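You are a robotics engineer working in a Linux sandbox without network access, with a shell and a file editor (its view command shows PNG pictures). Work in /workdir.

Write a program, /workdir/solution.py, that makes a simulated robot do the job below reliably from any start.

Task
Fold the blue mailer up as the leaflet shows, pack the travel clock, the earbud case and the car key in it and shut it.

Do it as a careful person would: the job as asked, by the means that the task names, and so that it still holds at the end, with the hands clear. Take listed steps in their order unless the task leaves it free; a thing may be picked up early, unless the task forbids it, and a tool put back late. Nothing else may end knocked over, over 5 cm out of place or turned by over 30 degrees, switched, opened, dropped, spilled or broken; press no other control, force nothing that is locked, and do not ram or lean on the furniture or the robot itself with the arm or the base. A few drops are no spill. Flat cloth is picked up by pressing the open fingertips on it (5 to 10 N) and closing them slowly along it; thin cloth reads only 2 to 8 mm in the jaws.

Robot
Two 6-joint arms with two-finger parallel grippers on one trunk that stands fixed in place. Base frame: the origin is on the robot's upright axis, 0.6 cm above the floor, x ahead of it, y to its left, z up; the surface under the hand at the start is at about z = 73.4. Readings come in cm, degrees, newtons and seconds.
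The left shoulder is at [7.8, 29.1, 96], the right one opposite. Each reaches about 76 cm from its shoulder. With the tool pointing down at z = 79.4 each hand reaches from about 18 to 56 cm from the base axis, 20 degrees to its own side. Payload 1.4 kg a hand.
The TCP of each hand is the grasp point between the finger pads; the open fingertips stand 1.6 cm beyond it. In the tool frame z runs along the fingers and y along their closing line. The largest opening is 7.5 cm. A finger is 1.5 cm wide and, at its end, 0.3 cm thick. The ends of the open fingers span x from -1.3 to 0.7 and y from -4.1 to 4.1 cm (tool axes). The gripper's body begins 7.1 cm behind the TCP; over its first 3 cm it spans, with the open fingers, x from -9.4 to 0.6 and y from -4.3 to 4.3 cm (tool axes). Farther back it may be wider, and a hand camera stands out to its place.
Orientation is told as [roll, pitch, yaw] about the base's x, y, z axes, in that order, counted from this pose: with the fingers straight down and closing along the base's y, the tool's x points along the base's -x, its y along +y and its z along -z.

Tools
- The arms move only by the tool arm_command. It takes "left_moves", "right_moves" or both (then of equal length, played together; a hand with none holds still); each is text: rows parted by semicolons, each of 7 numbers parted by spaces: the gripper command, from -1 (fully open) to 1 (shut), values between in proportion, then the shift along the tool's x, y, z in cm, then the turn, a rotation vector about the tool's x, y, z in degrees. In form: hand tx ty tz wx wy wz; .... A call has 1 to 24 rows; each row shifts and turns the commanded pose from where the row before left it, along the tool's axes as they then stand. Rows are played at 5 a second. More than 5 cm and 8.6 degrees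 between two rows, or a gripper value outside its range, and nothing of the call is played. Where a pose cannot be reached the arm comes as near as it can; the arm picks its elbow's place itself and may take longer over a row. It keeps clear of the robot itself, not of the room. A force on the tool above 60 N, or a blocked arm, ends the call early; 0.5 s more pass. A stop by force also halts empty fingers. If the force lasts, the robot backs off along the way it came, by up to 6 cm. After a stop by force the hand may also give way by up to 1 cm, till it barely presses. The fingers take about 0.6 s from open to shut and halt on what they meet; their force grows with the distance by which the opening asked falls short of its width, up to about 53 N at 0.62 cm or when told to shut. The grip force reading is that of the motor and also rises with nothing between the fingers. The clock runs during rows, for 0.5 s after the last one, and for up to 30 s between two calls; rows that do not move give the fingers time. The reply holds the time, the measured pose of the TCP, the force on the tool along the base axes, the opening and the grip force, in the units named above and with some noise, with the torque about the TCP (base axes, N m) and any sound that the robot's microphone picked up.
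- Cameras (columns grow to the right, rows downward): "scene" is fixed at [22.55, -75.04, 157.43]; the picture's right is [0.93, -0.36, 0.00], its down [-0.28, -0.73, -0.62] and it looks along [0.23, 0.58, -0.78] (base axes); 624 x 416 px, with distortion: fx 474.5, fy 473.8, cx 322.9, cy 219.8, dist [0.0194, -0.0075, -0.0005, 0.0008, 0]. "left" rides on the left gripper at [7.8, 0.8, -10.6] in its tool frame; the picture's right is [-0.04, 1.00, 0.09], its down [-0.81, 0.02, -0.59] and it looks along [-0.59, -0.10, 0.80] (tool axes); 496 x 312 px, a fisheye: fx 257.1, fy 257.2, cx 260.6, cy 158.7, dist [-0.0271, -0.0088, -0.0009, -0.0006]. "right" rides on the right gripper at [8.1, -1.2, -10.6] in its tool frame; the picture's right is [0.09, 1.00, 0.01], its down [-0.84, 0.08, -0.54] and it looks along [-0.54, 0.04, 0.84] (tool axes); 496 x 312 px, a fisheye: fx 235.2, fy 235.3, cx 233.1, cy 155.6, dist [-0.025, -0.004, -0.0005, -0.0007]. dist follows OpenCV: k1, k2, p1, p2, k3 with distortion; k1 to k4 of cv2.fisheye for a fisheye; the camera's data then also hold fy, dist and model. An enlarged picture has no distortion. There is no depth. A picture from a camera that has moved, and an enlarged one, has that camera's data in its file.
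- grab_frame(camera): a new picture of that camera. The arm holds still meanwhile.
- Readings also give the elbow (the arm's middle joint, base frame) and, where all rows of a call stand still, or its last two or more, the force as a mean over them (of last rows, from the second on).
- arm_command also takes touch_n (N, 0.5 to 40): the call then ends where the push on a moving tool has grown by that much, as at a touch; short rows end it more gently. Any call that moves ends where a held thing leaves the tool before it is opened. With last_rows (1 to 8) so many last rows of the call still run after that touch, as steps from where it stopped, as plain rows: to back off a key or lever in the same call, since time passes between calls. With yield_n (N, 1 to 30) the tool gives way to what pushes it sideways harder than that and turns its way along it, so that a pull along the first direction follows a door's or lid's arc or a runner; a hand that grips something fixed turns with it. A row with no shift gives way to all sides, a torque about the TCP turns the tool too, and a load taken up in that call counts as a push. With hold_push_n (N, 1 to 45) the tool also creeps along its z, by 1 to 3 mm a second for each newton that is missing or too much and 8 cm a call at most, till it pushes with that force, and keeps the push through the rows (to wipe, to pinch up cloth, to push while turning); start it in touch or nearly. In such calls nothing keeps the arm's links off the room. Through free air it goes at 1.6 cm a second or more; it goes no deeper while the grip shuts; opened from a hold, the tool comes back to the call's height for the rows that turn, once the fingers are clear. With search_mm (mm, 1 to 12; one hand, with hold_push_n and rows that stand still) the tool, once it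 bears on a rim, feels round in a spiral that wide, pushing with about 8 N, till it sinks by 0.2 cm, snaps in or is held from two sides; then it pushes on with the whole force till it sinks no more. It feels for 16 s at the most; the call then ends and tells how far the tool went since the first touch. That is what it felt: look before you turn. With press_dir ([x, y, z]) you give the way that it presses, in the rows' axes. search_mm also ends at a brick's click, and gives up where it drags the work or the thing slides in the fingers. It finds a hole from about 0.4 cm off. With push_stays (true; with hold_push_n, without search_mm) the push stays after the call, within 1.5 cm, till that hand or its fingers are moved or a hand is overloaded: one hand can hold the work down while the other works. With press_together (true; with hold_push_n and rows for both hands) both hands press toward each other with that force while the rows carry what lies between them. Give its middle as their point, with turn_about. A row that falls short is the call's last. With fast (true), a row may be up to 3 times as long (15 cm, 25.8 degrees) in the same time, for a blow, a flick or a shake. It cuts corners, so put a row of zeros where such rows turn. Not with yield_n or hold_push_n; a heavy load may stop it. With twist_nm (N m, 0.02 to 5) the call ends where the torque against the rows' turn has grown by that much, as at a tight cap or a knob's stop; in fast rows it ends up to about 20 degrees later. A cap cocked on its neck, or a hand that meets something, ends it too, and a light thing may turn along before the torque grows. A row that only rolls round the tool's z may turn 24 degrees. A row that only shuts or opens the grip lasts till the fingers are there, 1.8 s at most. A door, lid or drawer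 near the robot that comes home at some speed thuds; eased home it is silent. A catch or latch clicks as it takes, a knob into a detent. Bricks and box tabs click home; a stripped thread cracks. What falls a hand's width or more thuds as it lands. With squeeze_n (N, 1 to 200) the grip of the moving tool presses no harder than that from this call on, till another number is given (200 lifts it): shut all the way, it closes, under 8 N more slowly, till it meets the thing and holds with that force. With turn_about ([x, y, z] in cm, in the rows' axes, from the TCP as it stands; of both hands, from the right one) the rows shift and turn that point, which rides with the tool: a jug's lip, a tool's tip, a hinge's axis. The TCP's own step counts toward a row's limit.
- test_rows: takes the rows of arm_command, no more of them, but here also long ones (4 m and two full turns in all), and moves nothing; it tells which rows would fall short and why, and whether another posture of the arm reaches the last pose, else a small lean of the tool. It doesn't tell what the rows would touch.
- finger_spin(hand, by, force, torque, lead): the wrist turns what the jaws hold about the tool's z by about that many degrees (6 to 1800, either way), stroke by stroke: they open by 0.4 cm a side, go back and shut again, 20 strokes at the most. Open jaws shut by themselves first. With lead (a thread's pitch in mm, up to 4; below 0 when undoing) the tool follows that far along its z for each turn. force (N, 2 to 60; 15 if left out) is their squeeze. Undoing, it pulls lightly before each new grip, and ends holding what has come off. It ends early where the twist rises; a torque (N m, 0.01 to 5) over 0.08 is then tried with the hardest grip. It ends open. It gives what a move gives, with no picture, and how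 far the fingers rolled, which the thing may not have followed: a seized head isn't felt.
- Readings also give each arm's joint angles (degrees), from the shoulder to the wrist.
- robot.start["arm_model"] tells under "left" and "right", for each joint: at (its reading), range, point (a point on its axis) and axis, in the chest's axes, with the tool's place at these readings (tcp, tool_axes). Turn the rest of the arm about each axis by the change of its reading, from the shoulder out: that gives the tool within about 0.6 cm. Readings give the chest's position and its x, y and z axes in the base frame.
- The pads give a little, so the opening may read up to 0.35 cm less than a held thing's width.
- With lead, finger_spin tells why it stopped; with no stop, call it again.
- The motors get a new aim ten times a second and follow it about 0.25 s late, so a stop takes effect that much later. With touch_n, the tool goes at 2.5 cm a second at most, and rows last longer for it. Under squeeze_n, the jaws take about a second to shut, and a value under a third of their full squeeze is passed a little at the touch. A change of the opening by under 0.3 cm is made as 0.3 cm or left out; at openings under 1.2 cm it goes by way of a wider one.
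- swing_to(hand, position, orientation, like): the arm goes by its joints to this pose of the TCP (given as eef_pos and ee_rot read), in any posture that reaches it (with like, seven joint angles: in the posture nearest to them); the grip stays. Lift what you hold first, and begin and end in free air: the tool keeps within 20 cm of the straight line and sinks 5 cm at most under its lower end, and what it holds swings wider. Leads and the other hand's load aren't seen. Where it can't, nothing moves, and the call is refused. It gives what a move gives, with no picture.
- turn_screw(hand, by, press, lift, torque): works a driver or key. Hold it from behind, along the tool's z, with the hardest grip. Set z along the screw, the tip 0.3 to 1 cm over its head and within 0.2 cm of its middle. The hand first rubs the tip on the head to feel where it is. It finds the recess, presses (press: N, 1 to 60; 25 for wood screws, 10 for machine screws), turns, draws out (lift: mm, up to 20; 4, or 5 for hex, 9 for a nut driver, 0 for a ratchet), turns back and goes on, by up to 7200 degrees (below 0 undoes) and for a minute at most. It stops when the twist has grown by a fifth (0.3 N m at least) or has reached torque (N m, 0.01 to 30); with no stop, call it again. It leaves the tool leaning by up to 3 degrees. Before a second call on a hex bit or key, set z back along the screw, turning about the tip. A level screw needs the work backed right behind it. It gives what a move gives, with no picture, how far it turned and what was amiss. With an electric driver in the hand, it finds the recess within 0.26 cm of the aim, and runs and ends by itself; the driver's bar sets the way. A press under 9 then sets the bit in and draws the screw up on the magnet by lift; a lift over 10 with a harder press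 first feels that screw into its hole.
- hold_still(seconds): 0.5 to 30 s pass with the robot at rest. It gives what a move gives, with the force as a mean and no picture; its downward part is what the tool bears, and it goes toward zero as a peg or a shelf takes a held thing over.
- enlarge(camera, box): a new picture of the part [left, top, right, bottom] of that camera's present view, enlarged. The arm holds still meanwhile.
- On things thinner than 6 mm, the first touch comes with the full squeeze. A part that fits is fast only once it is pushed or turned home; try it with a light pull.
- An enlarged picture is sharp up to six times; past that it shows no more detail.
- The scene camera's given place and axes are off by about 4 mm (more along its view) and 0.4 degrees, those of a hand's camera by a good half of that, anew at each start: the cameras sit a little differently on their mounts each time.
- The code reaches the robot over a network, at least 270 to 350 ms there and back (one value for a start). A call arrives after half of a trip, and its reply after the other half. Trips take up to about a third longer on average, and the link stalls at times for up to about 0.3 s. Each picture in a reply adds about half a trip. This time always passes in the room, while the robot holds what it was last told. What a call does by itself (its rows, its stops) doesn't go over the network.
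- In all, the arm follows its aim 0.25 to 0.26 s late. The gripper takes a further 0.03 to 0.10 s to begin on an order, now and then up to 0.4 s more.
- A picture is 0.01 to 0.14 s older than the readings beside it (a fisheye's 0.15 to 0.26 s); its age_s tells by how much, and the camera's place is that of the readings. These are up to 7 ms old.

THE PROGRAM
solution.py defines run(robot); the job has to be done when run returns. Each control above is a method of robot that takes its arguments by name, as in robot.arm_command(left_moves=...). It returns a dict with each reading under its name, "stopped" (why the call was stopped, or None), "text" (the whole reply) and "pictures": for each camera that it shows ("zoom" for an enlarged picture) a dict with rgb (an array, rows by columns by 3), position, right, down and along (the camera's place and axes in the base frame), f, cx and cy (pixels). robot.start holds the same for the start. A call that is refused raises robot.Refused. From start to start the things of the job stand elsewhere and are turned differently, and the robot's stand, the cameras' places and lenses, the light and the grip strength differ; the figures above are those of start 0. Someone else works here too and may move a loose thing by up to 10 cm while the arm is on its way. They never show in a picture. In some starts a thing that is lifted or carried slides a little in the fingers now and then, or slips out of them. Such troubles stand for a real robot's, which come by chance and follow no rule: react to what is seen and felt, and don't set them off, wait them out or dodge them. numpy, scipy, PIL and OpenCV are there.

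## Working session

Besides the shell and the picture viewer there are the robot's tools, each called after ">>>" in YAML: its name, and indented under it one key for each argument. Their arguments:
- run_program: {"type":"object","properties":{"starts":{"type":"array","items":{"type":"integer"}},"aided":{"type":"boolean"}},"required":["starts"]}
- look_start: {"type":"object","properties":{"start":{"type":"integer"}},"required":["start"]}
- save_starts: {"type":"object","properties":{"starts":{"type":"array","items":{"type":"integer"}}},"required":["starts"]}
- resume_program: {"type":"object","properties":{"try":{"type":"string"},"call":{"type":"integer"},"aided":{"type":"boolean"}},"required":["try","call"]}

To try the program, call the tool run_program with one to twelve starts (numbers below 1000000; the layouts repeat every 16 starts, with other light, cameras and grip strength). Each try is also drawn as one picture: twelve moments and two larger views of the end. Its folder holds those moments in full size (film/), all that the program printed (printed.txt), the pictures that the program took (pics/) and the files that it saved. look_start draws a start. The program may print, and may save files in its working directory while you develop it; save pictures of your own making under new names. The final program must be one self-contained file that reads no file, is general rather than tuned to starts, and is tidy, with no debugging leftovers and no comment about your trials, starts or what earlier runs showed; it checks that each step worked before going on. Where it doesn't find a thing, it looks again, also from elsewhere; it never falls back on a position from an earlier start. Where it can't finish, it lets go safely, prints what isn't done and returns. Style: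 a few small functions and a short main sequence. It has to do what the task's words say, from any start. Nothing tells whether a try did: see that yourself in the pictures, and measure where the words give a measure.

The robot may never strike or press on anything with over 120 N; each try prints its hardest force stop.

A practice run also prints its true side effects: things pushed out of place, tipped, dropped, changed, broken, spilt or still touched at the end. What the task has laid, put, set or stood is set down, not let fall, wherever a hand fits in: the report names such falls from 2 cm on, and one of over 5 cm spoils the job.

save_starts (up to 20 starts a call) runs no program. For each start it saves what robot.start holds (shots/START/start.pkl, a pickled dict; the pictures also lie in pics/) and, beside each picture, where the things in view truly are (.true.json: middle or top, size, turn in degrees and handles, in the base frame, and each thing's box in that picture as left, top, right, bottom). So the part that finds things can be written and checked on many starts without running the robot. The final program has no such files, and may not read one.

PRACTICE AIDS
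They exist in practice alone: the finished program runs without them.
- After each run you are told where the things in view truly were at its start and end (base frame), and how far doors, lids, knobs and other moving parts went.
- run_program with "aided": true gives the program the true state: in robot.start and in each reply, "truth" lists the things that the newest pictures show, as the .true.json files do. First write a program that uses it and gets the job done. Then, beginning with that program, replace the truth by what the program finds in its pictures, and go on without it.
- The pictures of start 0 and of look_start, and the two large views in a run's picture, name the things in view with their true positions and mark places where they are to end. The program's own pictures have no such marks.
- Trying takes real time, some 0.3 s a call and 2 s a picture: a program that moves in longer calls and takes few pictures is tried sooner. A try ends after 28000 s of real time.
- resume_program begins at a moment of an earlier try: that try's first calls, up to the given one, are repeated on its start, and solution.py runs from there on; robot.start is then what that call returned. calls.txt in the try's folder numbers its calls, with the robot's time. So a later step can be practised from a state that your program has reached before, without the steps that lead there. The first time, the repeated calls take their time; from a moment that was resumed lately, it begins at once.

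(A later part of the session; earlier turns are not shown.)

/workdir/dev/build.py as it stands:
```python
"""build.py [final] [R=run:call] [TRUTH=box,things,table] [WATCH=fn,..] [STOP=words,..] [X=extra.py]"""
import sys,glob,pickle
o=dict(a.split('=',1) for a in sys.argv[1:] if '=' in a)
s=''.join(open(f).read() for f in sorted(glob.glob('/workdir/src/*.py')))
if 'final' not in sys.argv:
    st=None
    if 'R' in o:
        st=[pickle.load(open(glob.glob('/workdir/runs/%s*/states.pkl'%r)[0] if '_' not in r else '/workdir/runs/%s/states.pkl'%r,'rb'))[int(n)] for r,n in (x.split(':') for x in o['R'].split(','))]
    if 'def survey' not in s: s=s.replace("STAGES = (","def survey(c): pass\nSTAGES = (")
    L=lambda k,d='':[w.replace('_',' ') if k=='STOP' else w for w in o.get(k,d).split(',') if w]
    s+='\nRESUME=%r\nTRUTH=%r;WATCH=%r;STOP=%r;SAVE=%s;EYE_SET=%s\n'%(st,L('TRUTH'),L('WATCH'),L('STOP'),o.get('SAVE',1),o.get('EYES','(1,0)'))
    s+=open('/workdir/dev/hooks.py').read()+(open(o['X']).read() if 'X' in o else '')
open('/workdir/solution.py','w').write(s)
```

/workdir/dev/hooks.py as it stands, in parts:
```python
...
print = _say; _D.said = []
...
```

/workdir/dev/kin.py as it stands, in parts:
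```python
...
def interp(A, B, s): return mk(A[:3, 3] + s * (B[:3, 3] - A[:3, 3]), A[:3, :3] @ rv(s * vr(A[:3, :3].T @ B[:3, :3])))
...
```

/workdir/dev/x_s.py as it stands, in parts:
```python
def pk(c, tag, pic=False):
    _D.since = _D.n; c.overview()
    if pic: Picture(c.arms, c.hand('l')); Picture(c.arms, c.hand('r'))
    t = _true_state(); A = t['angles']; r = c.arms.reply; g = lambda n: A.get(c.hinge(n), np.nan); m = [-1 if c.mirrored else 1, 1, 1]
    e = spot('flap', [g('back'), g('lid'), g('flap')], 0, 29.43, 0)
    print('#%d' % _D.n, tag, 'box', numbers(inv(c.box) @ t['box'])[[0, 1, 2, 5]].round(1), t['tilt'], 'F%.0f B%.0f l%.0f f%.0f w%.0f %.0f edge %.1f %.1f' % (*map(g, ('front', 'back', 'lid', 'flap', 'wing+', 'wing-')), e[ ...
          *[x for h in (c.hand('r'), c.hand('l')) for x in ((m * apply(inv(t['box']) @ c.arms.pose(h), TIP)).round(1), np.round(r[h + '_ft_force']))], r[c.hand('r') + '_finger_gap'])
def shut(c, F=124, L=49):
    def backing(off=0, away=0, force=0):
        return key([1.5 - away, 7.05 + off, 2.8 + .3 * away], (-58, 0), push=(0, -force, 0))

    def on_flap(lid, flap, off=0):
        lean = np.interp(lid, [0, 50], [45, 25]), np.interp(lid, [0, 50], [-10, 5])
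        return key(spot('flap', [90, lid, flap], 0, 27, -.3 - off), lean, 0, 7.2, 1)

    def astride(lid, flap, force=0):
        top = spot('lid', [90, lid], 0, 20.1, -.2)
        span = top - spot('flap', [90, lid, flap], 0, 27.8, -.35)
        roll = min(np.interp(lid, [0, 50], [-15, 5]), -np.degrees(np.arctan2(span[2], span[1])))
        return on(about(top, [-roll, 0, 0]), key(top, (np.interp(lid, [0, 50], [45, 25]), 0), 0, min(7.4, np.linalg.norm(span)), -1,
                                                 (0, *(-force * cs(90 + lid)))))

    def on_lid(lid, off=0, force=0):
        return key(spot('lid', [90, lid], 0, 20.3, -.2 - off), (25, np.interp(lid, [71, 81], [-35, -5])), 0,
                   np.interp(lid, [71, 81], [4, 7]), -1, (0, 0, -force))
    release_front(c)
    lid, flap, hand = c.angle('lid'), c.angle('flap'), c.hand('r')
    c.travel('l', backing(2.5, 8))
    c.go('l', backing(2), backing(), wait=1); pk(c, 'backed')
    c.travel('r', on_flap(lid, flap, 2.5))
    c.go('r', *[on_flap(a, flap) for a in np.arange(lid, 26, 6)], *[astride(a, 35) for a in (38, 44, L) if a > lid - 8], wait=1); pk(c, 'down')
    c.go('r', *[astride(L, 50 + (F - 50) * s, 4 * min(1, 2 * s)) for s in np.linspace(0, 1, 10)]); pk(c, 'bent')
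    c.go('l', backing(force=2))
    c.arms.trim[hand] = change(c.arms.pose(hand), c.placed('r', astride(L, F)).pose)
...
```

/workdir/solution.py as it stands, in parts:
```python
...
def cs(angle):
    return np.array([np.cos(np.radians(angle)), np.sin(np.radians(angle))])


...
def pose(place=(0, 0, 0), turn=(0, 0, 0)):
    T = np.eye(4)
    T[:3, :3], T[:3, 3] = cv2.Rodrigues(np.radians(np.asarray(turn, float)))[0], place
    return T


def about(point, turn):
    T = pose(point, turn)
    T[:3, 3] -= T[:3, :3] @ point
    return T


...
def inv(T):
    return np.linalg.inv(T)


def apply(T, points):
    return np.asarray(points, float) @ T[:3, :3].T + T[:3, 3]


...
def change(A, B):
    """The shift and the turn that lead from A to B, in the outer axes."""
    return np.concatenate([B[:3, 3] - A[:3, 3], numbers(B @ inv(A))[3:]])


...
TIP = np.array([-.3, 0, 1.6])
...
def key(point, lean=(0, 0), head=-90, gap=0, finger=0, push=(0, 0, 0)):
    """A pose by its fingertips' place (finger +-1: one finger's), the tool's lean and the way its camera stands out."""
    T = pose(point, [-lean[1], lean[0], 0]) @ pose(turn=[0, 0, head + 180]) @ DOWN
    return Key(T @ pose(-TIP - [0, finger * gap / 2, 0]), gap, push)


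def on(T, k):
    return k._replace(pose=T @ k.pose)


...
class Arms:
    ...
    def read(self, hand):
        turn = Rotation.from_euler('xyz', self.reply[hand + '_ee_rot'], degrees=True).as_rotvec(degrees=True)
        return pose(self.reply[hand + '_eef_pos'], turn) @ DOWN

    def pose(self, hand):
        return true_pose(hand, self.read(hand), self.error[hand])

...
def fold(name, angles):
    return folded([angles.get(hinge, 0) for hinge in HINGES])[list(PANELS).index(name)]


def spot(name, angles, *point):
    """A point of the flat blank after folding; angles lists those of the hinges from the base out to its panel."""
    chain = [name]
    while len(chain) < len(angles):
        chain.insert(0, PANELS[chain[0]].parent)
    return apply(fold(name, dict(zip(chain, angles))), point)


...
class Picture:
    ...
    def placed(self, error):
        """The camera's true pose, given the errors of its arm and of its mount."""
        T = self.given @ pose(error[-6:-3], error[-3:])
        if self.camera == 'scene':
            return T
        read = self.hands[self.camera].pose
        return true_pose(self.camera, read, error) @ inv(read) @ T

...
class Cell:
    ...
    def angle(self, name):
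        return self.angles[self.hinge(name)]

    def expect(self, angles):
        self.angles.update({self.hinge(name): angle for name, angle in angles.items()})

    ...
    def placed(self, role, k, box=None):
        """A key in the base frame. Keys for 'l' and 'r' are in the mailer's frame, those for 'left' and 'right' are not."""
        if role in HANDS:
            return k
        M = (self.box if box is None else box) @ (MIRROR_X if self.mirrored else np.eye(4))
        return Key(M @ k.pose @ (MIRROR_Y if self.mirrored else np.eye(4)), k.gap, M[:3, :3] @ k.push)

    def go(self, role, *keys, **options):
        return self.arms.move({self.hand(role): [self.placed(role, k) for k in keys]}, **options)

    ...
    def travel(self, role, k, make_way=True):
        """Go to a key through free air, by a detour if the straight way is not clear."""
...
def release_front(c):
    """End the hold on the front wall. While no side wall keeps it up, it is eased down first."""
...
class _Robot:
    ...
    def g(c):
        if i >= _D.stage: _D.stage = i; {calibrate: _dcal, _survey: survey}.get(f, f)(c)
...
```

```bash
cd /workdir/dev; python3 - <<'E'
s=open('x_s.py').read()
i=s.index("    release_front(c)")
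s=s[:i]+'''    def press_on(k):
        for _ in range(5):
            c.box = box @ pose([0, max(0, apply(inv(box) @ c.arms.pose(c.hand('l')), TIP)[1] - 6.7), 0])
            short = change(c.arms.pose(hand), c.placed('r', k).pose)
            if np.linalg.norm(short[:3]) < .3:
                break
            c.arms.trim[hand] += short
            c.go('r', k, step=.5, wait=1); pk(c, 'trim %s' % short[:3].round(1))
    release_front(c)
    lid, flap, hand, box = c.angle('lid'), c.angle('flap'), c.hand('r'), c.box
    c.travel('l', backing(2.5, 8))
    c.go('l', backing(2), backing(-.3), wait=1); pk(c, 'backed')
    c.travel('r', on_flap(lid, flap, 2.5))
    c.go('r', *[on_flap(a, flap) for a in np.arange(lid, 26, 6)], *[astride(a, 35) for a in (38, L) if a > lid - 8], wait=1); pk(c, 'down')
    c.go('r', *[astride(L, 50 + (F - 50) * s, 4 * min(1, 2 * s)) for s in np.linspace(0, 1, 10)]); pk(c, 'bent')
    c.go('l', backing(-.3, force=2))
    press_on(astride(L, F, 4))
    c.go('r', *[astride(a, F, 4) for a in np.linspace(L, 57, 5)], wait=1); pk(c, '57', 1)
    c.go('r', *[astride(a, F, 4) for a in np.linspace(57, 71, 7)], wait=1); pk(c, 'tuck', 1)
    c.arms.trim[hand] = np.zeros(6); c.box = box
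    c.go('r', *[on_lid(a) for a in np.linspace(73, 81, 5)]); pk(c, '80')
    c.go('r', *[on_lid(a) for a in np.linspace(84, 91, 3)], on_lid(91, 0, 6), wait=1); pk(c, '91')
    c.go('r', on_lid(90), on_lid(90, 1), on_lid(90, 6))
    c.go('l', backing(2.5), backing(2.5, 8))
    c.expect({'lid': 90, 'flap': 90})
def main(c):
    shut(c, 122, 46); pk(c, 'end')
'''
open('x_s.py','w').write(s)
E
python3 build.py R=084_start2:720 X=x_s.py SAVE=0 && python3 -c "import ast;ast.parse(open('/workdir/solution.py').read())" && echo ok
```

```text
ok
```

>>> resume_program:
  try: "084_start2"
  call: 720
  aided: true

```text
start 2: the program ran to its end; ended at 1445 s after 18 calls; force stops 0; side effects: lp box flap is still touched; lp box back is still touched; picture: runs/086_start2/film.png
truly, at the start (base frame, cm): blue mailer middle [41.0, -8.5, 74.6], turned 156.0 degrees; travel clock middle [41.0, 29.2, 75.3], turned 43.0 degrees; blue mailer inside top [40.8, -8.8, 74.7], turned 156.0 degrees; earbud case middle [32.4, -47.2, 75.4], turned -59.0 degrees; car key middle [48.2, 14.0, 75.3], turned 43.0 degrees; blue mailer lid middle [33.6, -24.8, 74.6], turned to -0.0 degrees (shut 90.0, open 0.0); blue mailer back wall middle [37.2, -16.7, 74.6], turned to -0.0 degrees (shut 90.0, open 0.0); blue mailer right lid wing middle [23.5, -20.4, 74.6], turned to 0.0 degrees (shut 90.0, open 0.0); blue mailer tuck flap middle [30.1, -32.6, 74.6], turned to -0.0 degrees (shut 90.0, open 0.0); blue mailer right back ear middle [26.2, -11.6, 74.6], turned to 0.0 degrees (shut 90.0, open 0.0); blue mailer left lid wing middle [43.6, -29.4, 74.6], turned to 0.0 degrees (shut 90.0, open 0.0); blue mailer right front ear middle [33.6, 4.6, 74.6], turned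 to -0.0 degrees (shut 90.0, open 0.0); blue mailer right inner wall middle [22.8, -0.3, 74.6], turned to 0.0 degrees (shut 90.0, open 0.0); blue mailer right wall top middle [25.9, -1.7, 74.6], turned to 0.0 degrees (shut 90.0, open 0.0); blue mailer left back ear middle [48.3, -21.6, 74.6], turned to 0.0 degrees (shut 90.0, open 0.0); blue mailer right outer wall middle [29.1, -3.1, 74.6], turned to -0.0 degrees (shut 90.0, open 0.0)
truly, at the end (base frame, cm): blue mailer middle [45.5, -0.3, 74.6], turned -100.0 degrees; travel clock middle [45.5, -0.2, 75.6], turned 80.0 degrees; blue mailer inside top [45.9, -0.3, 74.7], turned -100.0 degrees; earbud case middle [46.8, 4.7, 75.7], turned -101.0 degrees; car key middle [45.9, -5.2, 75.6], turned 81.0 degrees; blue mailer back wall middle [51.2, -1.3, 77.7], turned to 91.2 degrees (shut 90.0, open 0.0); blue mailer tuck flap middle [38.9, 0.9, 81.9], turned to 74.7 degrees (shut 90.0, open 0.0); blue mailer lid middle [45.8, -0.3, 82.6], turned to 71.4 degrees (shut 90.0, open 0.0); blue mailer front wall middle [39.7, 0.7, 77.7], turned to 90.7 degrees (shut 90.0, open 0.0); blue mailer left lid wing middle [46.5, 8.3, 80.4], turned to 92.8 degrees (shut 90.0, open 0.0); blue mailer left back ear middle [50.3, 8.5, 77.5], turned to 89.5 degrees (shut 90.0, open 0.0); blue mailer right back ear middle [47.0, -10.2, 77.5], turned to 89.5 degrees (shut 90.0, open 0.0); blue mailer left front ear middle [43.9, 9.6, 77.6], turned to 89.5 degrees (shut 90.0, open 0.0); blue mailer left inner wall middle [47.0, 8.7, 77.9], turned to 97.6 degrees (shut 90.0, open 0.0); blue mailer right lid wing middle [43.5, -8.7, 80.4], turned to 92.1 degrees (shut 90.0, open 0.0); blue mailer right inner wall middle [43.9, -9.3, 77.9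], turned to 100.6 degrees (shut 90.0, open 0.0)
truly, parts that move: blue mailer lid turns from 90 (shut) to 0 (open) degrees: -0 at the start, -31.3 to 71.8 on the way, 71.4 at the end; blue mailer back wall turns from 90 (shut) to 0 (open) degrees: -0 at the start, -0 to 161.8 on the way, 91.2 at the end; blue mailer right lid wing turns from 90 (shut) to 0 (open) degrees: 0 at the start, 0 to 172 on the way, 92.1 at the end; blue mailer tuck flap turns from 90 (shut) to 0 (open) degrees: -0 at the start, -42.6 to 98.6 on the way, 74.7 at the end; blue mailer right back ear turns from 90 (shut) to 0 (open) degrees: 0 at the start, -78.9 to 161.5 on the way, 89.5 at the end; blue mailer left lid wing turns from 90 (shut) to 0 (open) degrees: 0 at the start, 0 to 172 on the way, 92.8 at the end; blue mailer right front ear turns from 90 (shut) to 0 (open) degrees: -0 at the start, -0.1 to 164.4 on the way, 89.5 at the end; blue mailer right inner wall turns from 90 (shut) to 0 (open) degrees: 0 at the start, 0 to 110.5 on the way, 100.6 at the end
Stuck('stopped in row 6 (left hand): the arm was blocked (hand on something outside); the commanded pose is now the measured one') [('press_on', "c.go('r', k, step=.5, wait=1); pk(c, 'trim %s' % short[:3].r"), ('_dgo', 'try: return _go(c, role, *keys, **k)'), ('go', 'return self.arms.move({self.hand
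```

```bash
cd /workdir; cat runs/085*/log.txt | cut -c1-250
```

```text
cat: 'runs/085*/log.txt': No such file or directory
```

```bash
cd /workdir; cat runs/086*/log.txt | cut -c1-250
```

```text
#723 backed box [ 0.  -0.3  0.  -0.6] 0 Fnan B90 l-1 fnan w93 nan edge nan nan [ 19.6 -10.7  23.9] [-2.  0. -0.] [1.6 7.1 2.6] [ 3.  0. -1.] 7.28
#726 down box [ 0.1 -0.4  0.  -0.5] 0 F89 B91 l54 f58 w93 92 edge -8.9 10.7 [-0.1 -2.6 12.5] [-1.  2.  1.] [1.7 7.1 2.6] [ 2.  1. -1.] 7.28
#728 bent box [ 0.1  0.6  0.  -2.5] 0 F89 B90 l64 f95 w93 92 edge -6.5 6.0 [ 0.3 -3.4 10.4] [-3. -1.  4.] [1.9 6.9 2.5] [ 3.  0. -1.] 4.28
#731 trim [ 1.8 -0.4  0.7] box [ 0.1  0.5  0.  -4.4] 0 F91 B91 l63 f99 w93 92 edge -6.2 5.8 [ 0.4 -3.1 10.2] [-12.   2.   5.] [2.  6.6 2.5] [ 8. -2. -1.] 4.32
#733 trim [ 1.4 -0.6  0.8] box [ 0.2  0.7  0.  -6.7] 0 F91 B91 l64 f98 w93 92 edge -6.3 5.5 [ 0.4 -3.1 10. ] [-16.   5.   8.] [2.1 6.5 2.5] [11. -4. -1.] 4.34
#735 trim [ 1.4 -0.6  1.1] box [ 0.2  0.8  0.  -8.5] 0 F91 B91 l65 f98 w93 92 edge -6.3 5.4 [ 0.6 -3.   9.9] [-18.   6.   9.] [2.2 6.4 2.5] [14. -5. -1.] 4.36
#737 trim [ 1.2 -0.8  1.1] box [ 0.4  0.8  0.  -9.7] 0 F91 B91 l65 f97 w93 92 edge -6.3 5.3 [ 0.6 -2.9  9.9] [-23.   9.  10.] [2.3 6.4 2.5] [17. -6. -0.] 4.4
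   !! #738 stopped in row 6 (left hand): the arm was blocked (hand on something outside); the commanded pose is []
Stuck('stopped in row 6 (left hand): the arm was blocked (hand on something outside); the commanded pose is now the measured one') [('press_on', "c.go('r', k, step=.5, wait=1); pk(c, 'trim %s' % short[:3].r"), ('_dgo', 'try: return _go(c, role, *keys
```

```bash
cd /workdir/dev; python3 - <<'E'
s=open('x_s.py').read()
i=s.index("def shut(")
s=s[:i]+'''def shut(c, F, L):
    def backing(off=0, away=0, force=0):
        return key([1.5 - away, 6.9 + off, 2.8 + .3 * away], (-58, -6), push=(0, -force, 0))

    def astride(lid, flap, force=0, off=0):
        point = spot('flap', [90, lid, flap], 0, 27.8, -.35 - off)
        span = spot('lid', [90, lid], 0, 20.1, -.2) - point
        roll = min(np.interp(lid, [0, 50], [-10, 5]), -np.degrees(np.arctan2(span[2], span[1])))
        return on(about(point, [-roll, 0, 0]), key(point, (np.interp(lid, [0, 50], [45, 25]), 0), 0, min(7.4, np.linalg.norm(span)), 1,
                                                   (0, *(-force * cs(90 + lid)))))

    def on_lid(lid, off=0, force=0):
        return key(spot('lid', [90, lid], 0, 20.3, -.2 - off), (25, np.interp(lid, [71, 81], [-35, -5])), 0,
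                   np.interp(lid, [71, 81], [4, 7]), -1, (0, 0, -force))
    release_front(c)
    lid, flap, hand = c.angle('lid'), c.angle('flap'), c.hand('r')
    c.travel('l', backing(2.5, 8))
    c.go('l', backing(2), backing(), wait=1); pk(c, 'backed')
    c.travel('r', astride(lid, flap, off=2.5))
    c.go('r', *[astride(lid + (L - lid) * s, flap + 10 * s) for s in np.linspace(0, 1, 8)], wait=1); pk(c, 'down')
    c.go('r', *[astride(L, 60 + (F - 60) * s, 4 * min(1, 2 * s)) for s in np.linspace(0, .5, 5)]); pk(c, 'half')
    c.go('r', *[astride(L, 60 + (F - 60) * s, 4 * min(1, 2 * s)) for s in np.linspace(.6, 1, 5)]); pk(c, 'bent')
    c.go('l', backing(force=2))
    c.arms.trim[hand] = change(c.arms.pose(hand), c.placed('r', astride(L, F)).pose)
    c.go('r', astride(L, F, 4), wait=1); pk(c, 'trimmed %s' % c.arms.trim[hand][:3], 1)
    c.go('r', *[astride(a, F, 4) for a in np.linspace(L, 57, 7)], wait=1); pk(c, '57', 1)
    c.go('r', *[astride(a, F, 4) for a in np.linspace(57, 71, 7)], wait=1); pk(c, 'tuck', 1)
    c.arms.trim[hand] = np.zeros(6)
    c.go('r', *[on_lid(a) for a in np.linspace(73, 81, 5)]); pk(c, '80')
    c.go('r', *[on_lid(a) for a in np.linspace(84, 91, 3)], on_lid(91, 0, 6), wait=1); pk(c, '91')
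    c.go('r', on_lid(90), on_lid(90, 1), on_lid(90, 6))
    c.go('l', backing(2.5), backing(2.5, 8))
    c.expect({'lid': 90, 'flap': 90})
def main(c):
    shut(c, 120, 42); pk(c, 'end')
'''
s=s.replace("r[c.hand('r') + '_finger_gap'])","""r[c.hand('r') + '_finger_gap'], 's2', (apply(inv(t['box'] @ fold('flap', dict(back=g('back'), lid=g('lid'), flap=g('flap')))) @ c.arms.pose(c.hand('r')), TIP + [0, m[0] * r[c.hand('r') + '_finger_gap'] / 2, 0]) - [0, 23.67, 0])[1:].round(1) if np.isfinite(e[1]) else '')""")
open('x_s.py','w').write(s)
E
python3 build.py R=084_start2:720 X=x_s.py SAVE=0 && python3 -c "import ast;ast.parse(open('/workdir/solution.py').read())" && echo ok
```

```text
ok
```

>>> resume_program:
  try: "084_start2"
  call: 720
  aided: true

```text
start 2: the program ran to its end; ended at 1455 s after 31 calls; force stops 0; side effects: none; picture: runs/087_start2/film.png
truly, at the start (base frame, cm): blue mailer middle [41.0, -8.5, 74.6], turned 156.0 degrees; travel clock middle [41.0, 29.2, 75.3], turned 43.0 degrees; blue mailer inside top [40.8, -8.8, 74.7], turned 156.0 degrees; earbud case middle [32.4, -47.2, 75.4], turned -59.0 degrees; car key middle [48.2, 14.0, 75.3], turned 43.0 degrees; blue mailer lid middle [33.6, -24.8, 74.6], turned to -0.0 degrees (shut 90.0, open 0.0); blue mailer back wall middle [37.2, -16.7, 74.6], turned to -0.0 degrees (shut 90.0, open 0.0); blue mailer right lid wing middle [23.5, -20.4, 74.6], turned to 0.0 degrees (shut 90.0, open 0.0); blue mailer tuck flap middle [30.1, -32.6, 74.6], turned to -0.0 degrees (shut 90.0, open 0.0); blue mailer right back ear middle [26.2, -11.6, 74.6], turned to 0.0 degrees (shut 90.0, open 0.0); blue mailer left lid wing middle [43.6, -29.4, 74.6], turned to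 0.0 degrees (shut 90.0, open 0.0); blue mailer right front ear middle [33.6, 4.6, 74.6], turned to -0.0 degrees (shut 90.0, open 0.0); blue mailer right inner wall middle [22.8, -0.3, 74.6], turned to 0.0 degrees (shut 90.0, open 0.0); blue mailer right wall top middle [25.9, -1.7, 74.6], turned to 0.0 degrees (shut 90.0, open 0.0); blue mailer left back ear middle [48.3, -21.6, 74.6], turned to 0.0 degrees (shut 90.0, open 0.0); blue mailer right outer wall middle [29.1, -3.1, 74.6], turned to -0.0 degrees (shut 90.0, open 0.0)
truly, at the end (base frame, cm): blue mailer middle [40.4, 0.0, 74.6], turned -95.0 degrees; travel clock middle [40.5, -0.1, 75.6], turned 85.0 degrees; earbud case middle [41.2, 4.6, 75.7], turned -94.0 degrees; car key middle [41.1, -4.9, 75.6], turned 85.0 degrees; blue mailer lid middle [40.4, 0.0, 80.6], turned to 91.0 degrees (shut 90.0, open 0.0); blue mailer back wall middle [46.2, -0.5, 77.7], turned to 91.2 degrees (shut 90.0, open 0.0); blue mailer front wall middle [34.5, 0.6, 77.7], turned to 89.2 degrees (shut 90.0, open 0.0); blue mailer tuck flap middle [34.8, 0.5, 77.6], turned to 88.6 degrees (shut 90.0, open 0.0); blue mailer right lid wing middle [39.7, -8.6, 78.3], turned to 92.1 degrees (shut 90.0, open 0.0); blue mailer right wall top middle [39.5, -9.5, 80.9], turned to 78.6 degrees (shut 90.0, open 0.0); blue mailer right inner wall middle [39.6, -9.1, 77.9], turned to 100.6 degrees (shut 90.0, open 0.0); blue mailer right outer wall middle [39.5, -9.8, 77.7], turned to 89.7 degrees (shut 90.0, open 0.0); blue mailer left wall top middle [41.3, 9.5, 80.9], turned to 81.7 degrees (shut 90.0, open 0.0); blue mailer left lid wing middle [41.3, 8.6, 78.3], turned to 92.8 degrees (shut 90.0, open 0.0); blue mailer left front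 ear middle [38.0, 9.8, 77.6], turned to 89.5 degrees (shut 90.0, open 0.0); blue mailer left inner wall middle [41.3, 9.1, 77.9], turned to 97.6 degrees (shut 90.0, open 0.0)
truly, parts that move: blue mailer lid turns from 90 (shut) to 0 (open) degrees: -0 at the start, -2.7 to 91.1 on the way, 91 at the end; blue mailer back wall turns from 90 (shut) to 0 (open) degrees: -0 at the start, -0 to 91.2 on the way, 91.2 at the end; blue mailer right lid wing turns from 90 (shut) to 0 (open) degrees: 0 at the start, 0 to 92.2 on the way, 92.1 at the end; blue mailer tuck flap turns from 90 (shut) to 0 (open) degrees: -0 at the start, -0 to 138 on the way, 88.6 at the end; blue mailer right back ear turns from 90 (shut) to 0 (open) degrees: 0 at the start, 0 to 89.5 on the way, 89.5 at the end; blue mailer left lid wing turns from 90 (shut) to 0 (open) degrees: 0 at the start, 0 to 92.9 on the way, 92.8 at the end; blue mailer right front ear turns from 90 (shut) to 0 (open) degrees: -0 at the start, -0 to -0 on the way, -0 at the end; blue mailer right inner wall turns from 90 (shut) to 0 (open) degrees: 0 at the start, 0 to 100.6 on the way, 100.6 at the end
#751 end box [-0.1 -0.9  0.  -3.8] 0 F89 B91 l91 f89 w93 92 edge -5.6 0.1 [-0.3 -4.6 12. ] [ 0.  0. -1.] [-5.9 10.7  4.7] [ 2.  0. -1.] 7.02 s2 [-5.8 -2.3]
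```

```bash
cd /workdir; cat $(ls -d runs/* | tail -1)/log.txt | cut -c1-250
```

```text
#724 backed box [-0.1 -0.8  0.  -1.7] 0 Fnan B91 l1 fnan w93 92 edge nan nan [ 19.3 -10.7  23.9] [-1.  0. -2.] [1.5 7.5 2.7] [ 2.  0. -2.] 7.28 s2 
#727 down box [-0.  -0.9  0.  -1.5] 0 Fnan B91 l44 f62 w93 92 edge -7.9 12.7 [ 0.  -1.4 14.3] [-1.  2.  3.] [1.6 7.6 2.7] [-0.  0. -1.] 6.96 s2 [ 2.3 -0.8]
#729 half box [-0.1 -0.3  0.  -3. ] 0 F89 B91 l53 f78 w93 92 edge -7.8 9.1 [ 0.3 -2.2 12.1] [-0. -1.  3.] [1.7 7.2 2.7] [ 3. -0. -1.] 5.9 s2 [ 1.7 -0.5]
#731 bent box [-0.2  0.3  0.  -6.3] 0 F89 B91 l62 f93 w93 92 edge -6.8 6.3 [ 0.4 -3.2 10.7] [-3. -0.  2.] [1.8 7.  2.6] [ 3. -0. -0.] 4.36 s2 [ 1.6 -0.3]
#736 trimmed [ 1.47 -0.94  0.94] box [-0.2  0.3  0.  -6.5] 0 F90 B91 l58 f119 w93 92 edge -4.2 6.4 [ 0.3 -2.1 11.2] [-5.  2.  4.] [1.9 6.9 2.6] [ 7. -1.  1.] 4.36 s2 [ 1.6 -0.1]
#740 57 box [-0.2  0.3  0.  -6.4] 0 F90 B91 l75 f125 w93 92 edge -3.3 3.7 [ 0.2 -2.7  8.7] [-5.  2.  1.] [1.9 6.9 2.6] [ 8. -1. -0.] 4.36 s2 [1.7 0.2]
#744 tuck box [ 0.1  0.4  0.  -5.1] 0 F91 B91 l79 f138 w93 92 edge -1.9 3.7 [ 0.  -2.2  7.5] [-3.  2.  2.] [1.9 7.  2.7] [ 7. -2.  1.] 4.34 s2 [3.  0.1]
#746 80 box [-0.  -0.7  0.  -3.9] 0 F90 B91 l78 f99 w93 92 edge -5.6 2.6 [-0.4 -4.   7.8] [-1.  1.  2.] [2.  6.9 2.8] [0. 0. 1.] 7.02 s2 [ 1.  -1.9]
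#748 91 box [-0.1 -0.9  0.  -3.8] 0 F89 B91 l91 f88 w93 92 edge -5.6 0.1 [-0.3 -4.2  6.2] [-1.  1. 12.] [1.9 7.  2.8] [-1. -0.  0.] 7.02 s2 [ 0. -2.]
#751 end box [-0.1 -0.9  0.  -3.8] 0 F89 B91 l91 f89 w93 92 edge -5.6 0.1 [-0.3 -4.6 12. ] [ 0.  0. -1.] [-5.9 10.7  4.7] [ 2.  0. -1.] 7.02 s2 [-5.8 -2.3]
```

```bash
cd /workdir/dev; cat pm.py | head -30; grep -n "" ../runs/087_start2/calls.txt | tail -32 | cut -c1-80; python3 - <<'E'
import sys; sys.path.insert(0,'/workdir')
import glob
exec(''.join(open(f).read() for f in sorted(glob.glob('/workdir/src/*.py'))))
np.set_printoptions(precision=1,suppress=True)
for ln in ((-58,0),(-58,-6),(-58,6)):
    k=key([1.5,7,2.8],ln)
    print(ln, k.pose[:3,2].round(2)); print(apply(k.pose,[[.7,0,1.6],[.6,0,-7.1],[.6,4.3,-7.1],[.6,-4.3,-7.1],[.6,4.3,-10.1],[3,0,-12],[8,0,-10.6]]))
E
```

```text
"""pm.py run n n ... : montage of the run's own pictures by call number"""
import sys,glob,cv2,numpy as np
from PIL import Image
OFF=1; ims=[]; run=None; W=520; cols=4
for a in sys.argv[1:]:
    if '_' in a: run=a; continue
    if a[0]=='w': W=int(a[1:]); cols=2000//W; continue
    C=[int(l.split()[0]) for l in open('/workdir/runs/%s/calls.txt'%run) if l.split()[-1] in('enlarge','grab_frame')]; F=sorted(glob.glob('/workdir/runs/%s/pics/*.png'%run),key=lambda f:int(f.split('/')[-1].split('_')[0])); f=F[C.index(int(a))-len(C)]; i=np.array(Image.open(f).convert('RGB')); s=min(W/i.shape[1],W*.72/i.shape[0])
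    ims.append(cv2.putText(np.uint8(255*(cv2.resize(i,None,fx=s,fy=s,interpolation=cv2.INTER_AREA)/255)**.75),a,(2,14),0,.5,(255,255,0)))
H=max(i.shape[0] for i in ims); cols=min(cols,len(ims)); O=np.zeros((H*-(-len(ims)//cols),W*cols,3),'u1')
for k,i in enumerate(ims): O[k//cols*H:,k%cols*W:][:i.shape[0],:i.shape[1]]=i
Image.fromarray(O).save('/workdir/pics/a.png')
720:720 1411.4 s enlarge
721:721 1417.7 s arm_command
722:722 1418.8 s arm_command
723:723 1420.7 s arm_command
724:724 1421.0 s enlarge
725:725 1424.4 s arm_command
726:726 1427.1 s arm_command
727:727 1427.5 s enlarge
728:728 1429.5 s arm_command
729:729 1429.9 s enlarge
730:730 1431.9 s arm_command
731:731 1432.3 s enlarge
732:732 1433.6 s arm_command
733:733 1434.8 s arm_command
734:734 1435.2 s enlarge
735:735 1435.7 s grab_frame
736:736 1436.3 s grab_frame
737:737 1439.0 s arm_command
738:738 1439.4 s enlarge
739:739 1439.9 s grab_frame
740:740 1440.5 s grab_frame
741:741 1443.2 s arm_command
742:742 1443.5 s enlarge
743:743 1444.1 s grab_frame
744:744 1444.7 s grab_frame
745:745 1447.3 s arm_command
746:746 1447.8 s enlarge
747:747 1449.8 s arm_command
748:748 1450.2 s enlarge
749:749 1452.2 s arm_command
750:750 1454.0 s arm_command
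751:751 1454.4 s enlarge
(-58, 0) [ 0.8  0.  -0.5]
[[  1.5   6.    2.8]
 [ -5.9   6.1   7.4]
 [ -8.2   6.1   3.8]
 [ -3.6   6.1  11.1]
 [-10.7   6.1   5.4]
 [-10.    3.7  10. ]
 [ -8.8  -1.3   9.3]]
(-58, -6) [ 0.8  0.1 -0.5]
[[  1.5   6.    2.7]
 [ -5.8   5.3   7.3]
 [ -8.1   5.6   3.7]
 [ -3.5   5.1  10.9]
 [-10.6   5.3   5.2]
 [ -9.9   2.5   9.7]
 [ -8.4  -2.3   8.5]]
(-58, 6) [ 0.8 -0.1 -0.5]
[[  1.5   6.    2.9]
 [ -5.9   6.9   7.4]
 [ -8.2   6.7   3.8]
 [ -3.6   7.1  11.1]
 [-10.7   6.9   5.4]
 [-10.2   4.9  10.2]
 [ -9.2  -0.2   9.9]]
```

```bash
cd /workdir/dev; python3 pm.py w660 087_start2 724 731 735 736 738 744
```

```text
(no output)
```

View /workdir/pics/a.png

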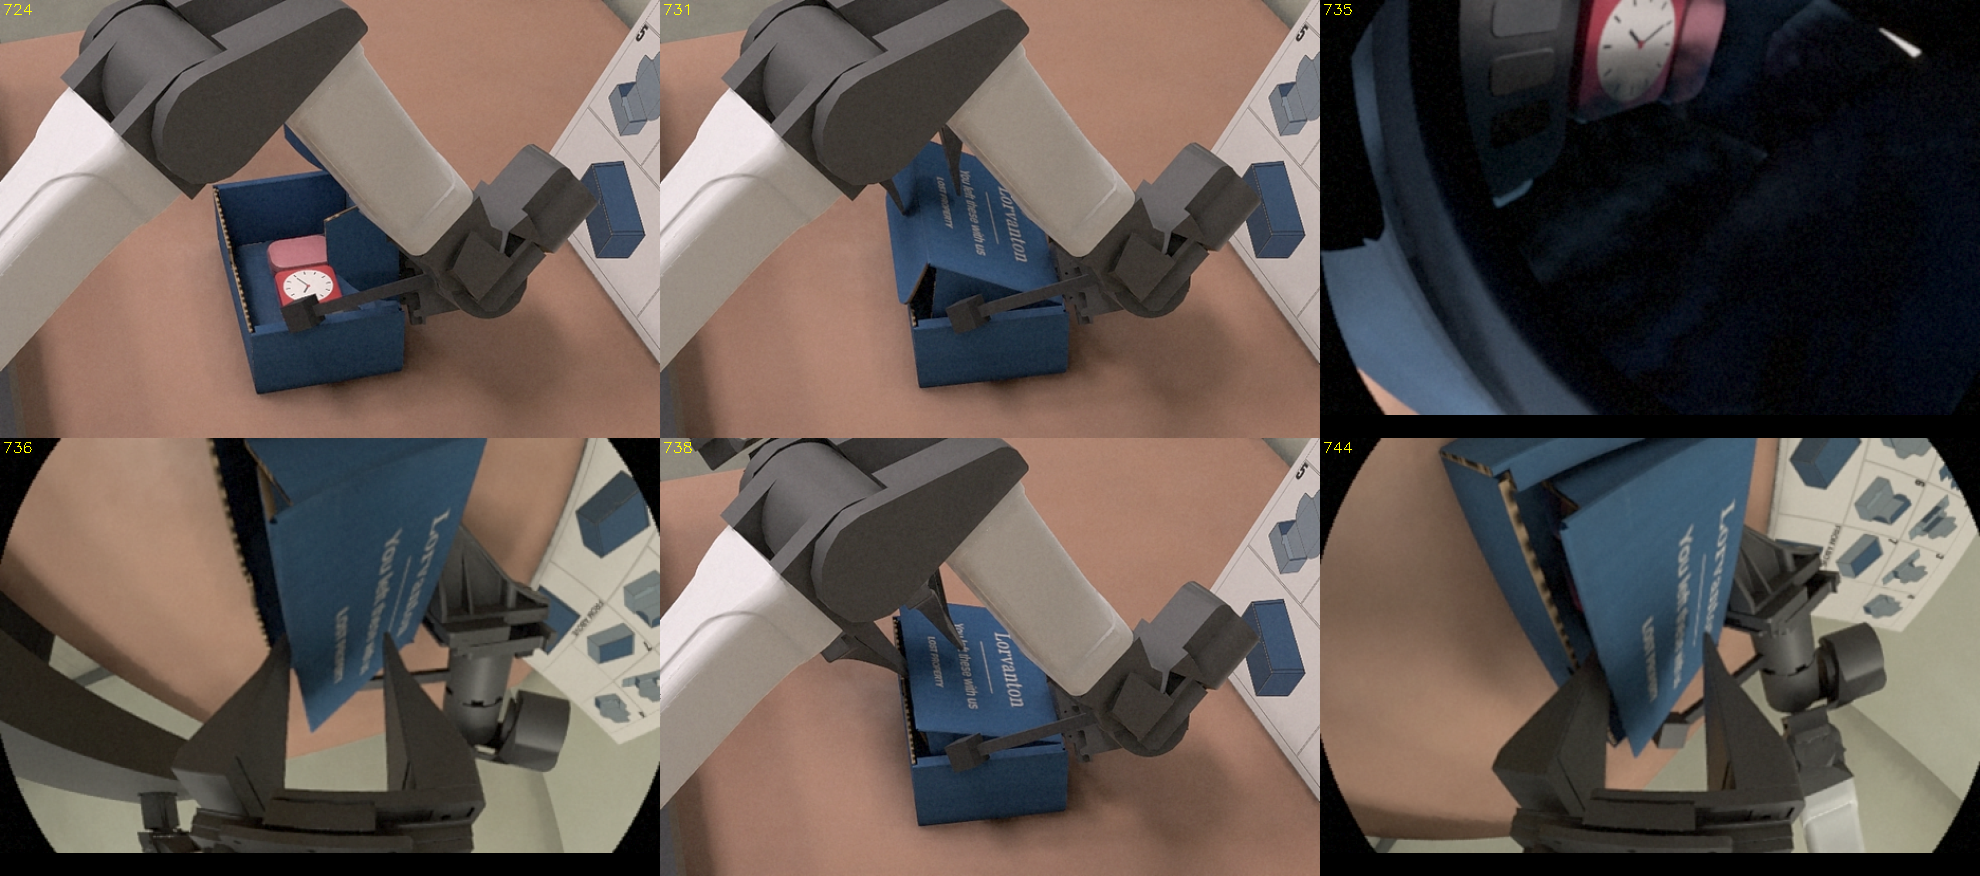

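```bash
cd /workdir/dev; python3 - <<'E'
s=open('x_s.py').read()
s=s.replace("key([1.5 - away, 6.9 + off, 2.8 + .3 * away], (-58, -6)","key([.3 - away, 7 + off, 2.8 + .3 * away], (-58, 5)").replace("0, 27.8, -.35 - off","0, 28.1, -.35 - off")
s=s.replace("pk(c, '57', 1)","pk(c, '57')").replace("pk(c, 'tuck', 1)","pk(c, 'tuck')")
open('x_s.py','w').write(s)
E
python3 build.py R=084_start2:720,084_start4:740,084_start7:724 X=x_s.py SAVE=0 && python3 -c "import ast;ast.parse(open('/workdir/solution.py').read())" && echo ok
```

```text
ok
```

>>> resume_program:
  try: "084_start2"
  call: 720
  aided: true

```text
start 2: the program ran to its end; ended at 1449 s after 26 calls; force stops 0; side effects: none; picture: runs/088_start2/film.png
truly, at the start (base frame, cm): blue mailer middle [41.0, -8.5, 74.6], turned 156.0 degrees; travel clock middle [41.0, 29.2, 75.3], turned 43.0 degrees; blue mailer inside top [40.8, -8.8, 74.7], turned 156.0 degrees; earbud case middle [32.4, -47.2, 75.4], turned -59.0 degrees; car key middle [48.2, 14.0, 75.3], turned 43.0 degrees; blue mailer lid middle [33.6, -24.8, 74.6], turned to -0.0 degrees (shut 90.0, open 0.0); blue mailer back wall middle [37.2, -16.7, 74.6], turned to -0.0 degrees (shut 90.0, open 0.0); blue mailer right lid wing middle [23.5, -20.4, 74.6], turned to 0.0 degrees (shut 90.0, open 0.0); blue mailer tuck flap middle [30.1, -32.6, 74.6], turned to -0.0 degrees (shut 90.0, open 0.0); blue mailer right back ear middle [26.2, -11.6, 74.6], turned to 0.0 degrees (shut 90.0, open 0.0); blue mailer left lid wing middle [43.6, -29.4, 74.6], turned to 0.0 degrees (shut 90.0, open 0.0); blue mailer right front ear middle [33.6, 4.6, 74.6], turned to -0.0 degrees (shut 90.0, open 0.0); blue mailer right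 inner wall middle [22.8, -0.3, 74.6], turned to 0.0 degrees (shut 90.0, open 0.0); blue mailer right wall top middle [25.9, -1.7, 74.6], turned to 0.0 degrees (shut 90.0, open 0.0); blue mailer left back ear middle [48.3, -21.6, 74.6], turned to 0.0 degrees (shut 90.0, open 0.0); blue mailer right outer wall middle [29.1, -3.1, 74.6], turned to -0.0 degrees (shut 90.0, open 0.0)
truly, at the end (base frame, cm): blue mailer middle [41.0, -0.2, 74.6], turned -91.0 degrees; blue mailer lid middle [41.1, -0.2, 80.6], turned to 91.1 degrees (shut 90.0, open 0.0); blue mailer right wall top middle [41.0, -9.8, 80.9], turned to 78.7 degrees (shut 90.0, open 0.0); blue mailer right lid wing middle [41.0, -8.8, 78.3], turned to 92.1 degrees (shut 90.0, open 0.0); blue mailer right inner wall middle [41.0, -9.4, 77.9], turned to 100.5 degrees (shut 90.0, open 0.0); blue mailer right outer wall middle [41.0, -10.1, 77.7], turned to 89.7 degrees (shut 90.0, open 0.0); blue mailer back wall middle [46.9, -0.3, 77.7], turned to 91.2 degrees (shut 90.0, open 0.0); blue mailer front wall middle [35.1, -0.2, 77.7], turned to 89.2 degrees (shut 90.0, open 0.0); blue mailer tuck flap middle [35.4, -0.2, 77.6], turned to 88.5 degrees (shut 90.0, open 0.0); blue mailer left wall top middle [41.1, 9.3, 80.9], turned to 81.7 degrees (shut 90.0, open 0.0); blue mailer right front ear middle [37.6, -9.7, 77.6], turned to 89.5 degrees (shut 90.0, open 0.0); blue mailer left lid wing middle [41.2, 8.4, 78.3], turned to 92.8 degrees (shut 90.0, open 0.0); blue mailer left front ear middle [37.8, 9.3, 77.6], turned to 89.5 degrees (shut 90.0, open 0.0); blue mailer left inner wall middle [41.1, 8.9, 77.9], turned to 97.6 degrees (shut 90.0, open 0.0); blue mailer left outer wall middle [41.1, 9.6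, 77.7], turned to 89.6 degrees (shut 90.0, open 0.0); leaflet middle [75.6, -10.4, 87.7], turned -87.0 degrees
truly, parts that move: blue mailer lid turns from 90 (shut) to 0 (open) degrees: -0 at the start, -2.7 to 91.1 on the way, 91.1 at the end; blue mailer back wall turns from 90 (shut) to 0 (open) degrees: -0 at the start, -0 to 91.2 on the way, 91.2 at the end; blue mailer right lid wing turns from 90 (shut) to 0 (open) degrees: 0 at the start, 0 to 92.2 on the way, 92.1 at the end; blue mailer tuck flap turns from 90 (shut) to 0 (open) degrees: -0 at the start, -0 to 132.6 on the way, 88.5 at the end; blue mailer right back ear turns from 90 (shut) to 0 (open) degrees: 0 at the start, 0 to 0 on the way, 0 at the end; blue mailer left lid wing turns from 90 (shut) to 0 (open) degrees: 0 at the start, 0 to 92.9 on the way, 92.8 at the end; blue mailer right front ear turns from 90 (shut) to 0 (open) degrees: -0 at the start, -0 to 89.5 on the way, 89.5 at the end; blue mailer right inner wall turns from 90 (shut) to 0 (open) degrees: 0 at the start, 0 to 100.5 on the way, 100.5 at the end
#746 end box [ 0.2 -0.3  0.   1.1] 0 F89 B91 l91 f88 w93 92 edge -5.6 0.1 [ 0.3 -5.3 12.1] [ 0. -1. -1.] [-7.6  9.5  4.8] [ 1. -0. -1.] 7.02 s2 [-6. -3.]
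```

```bash
cd /workdir; cat $(ls -d runs/* | tail -1)/log.txt | cut -c1-250
```

```text
#723 backed box [-0.  -0.2  0.   0.1] 0 F89 B89 l-3 fnan wnan 92 edge nan nan [ 19.7 -10.7  23.9] [-2.  0. -0.] [0.3 7.1 2.7] [ 2. -0. -1.] 7.28 s2 
#726 down box [ 0.  -0.3  0.   0.4] 0 F89 B91 l42 f64 w93 92 edge -7.6 12.9 [-0.2 -1.9 14.3] [-1.  1.  1.] [0.3 7.3 2.7] [ 2.  0. -0.] 7.28 s2 [ 3.4 -0.8]
#728 half box [-0.1  0.   0.  -0. ] 0 F89 B91 l49 f86 w93 92 edge -7.0 9.5 [ 0.1 -2.3 12.1] [ 0. -1.  4.] [0.2 7.  2.7] [ 2. -0. -1.] 6.12 s2 [ 2.8 -0.5]
#730 bent box [-0.2  0.4  0.  -1.7] 0 F89 B91 l56 f106 w93 92 edge -5.5 7.1 [ 0.1 -2.7 10.8] [-2. -0.  1.] [0.3 6.9 2.6] [ 4.  0. -1.] 4.52 s2 [ 2.7 -0.3]
#735 trimmed [ 0.87 -0.44  0.69] box [-0.2  0.4  0.  -1.7] 0 F89 B91 l53 f118 w93 92 edge -4.3 7.4 [ 0.1 -1.9 11.3] [-3. -0.  3.] [0.3 6.8 2.7] [ 2.  0. -1.] 4.52 s2 [ 2.6 -0.2]
#737 57 box [-0.2  0.4  0.  -1.2] 0 F89 B91 l66 f127 w93 92 edge -3.4 5.3 [ 0.  -2.4  9.5] [-4.  0.  3.] [0.3 6.8 2.7] [ 1. -0.  1.] 4.52 s2 [ 2.7 -0.1]
#739 tuck box [ 0.   0.5  0.  -0.5] 0 F90 B90 l79 f133 w93 92 edge -2.4 3.6 [-0.  -2.6  7.8] [-4.  2.  4.] [0.4 6.8 2.7] [ 2. -1.  1.] 4.5 s2 [ 2.8 -0.1]
#741 80 box [ 0.2 -0.1  0.   0.6] 0 F90 B91 l78 f99 w93 92 edge -5.6 2.7 [-0.  -4.7  7.9] [ 0. -1.  2.] [0.4 6.8 2.6] [2. 0. 1.] 7.02 s2 [ 1.  -2.7]
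#743 91 box [ 0.2 -0.2  0.   0.8] 0 F89 B91 l91 f88 w93 92 edge -5.6 0.1 [ 0.1 -5.   6.2] [-0.  0. 10.] [0.4 6.8 2.6] [2. 1. 0.] 7.02 s2 [-0.  -2.8]
#746 end box [ 0.2 -0.3  0.   1.1] 0 F89 B91 l91 f88 w93 92 edge -5.6 0.1 [ 0.3 -5.3 12.1] [ 0. -1. -1.] [-7.6  9.5  4.8] [ 1. -0. -1.] 7.02 s2 [-6. -3.]
```

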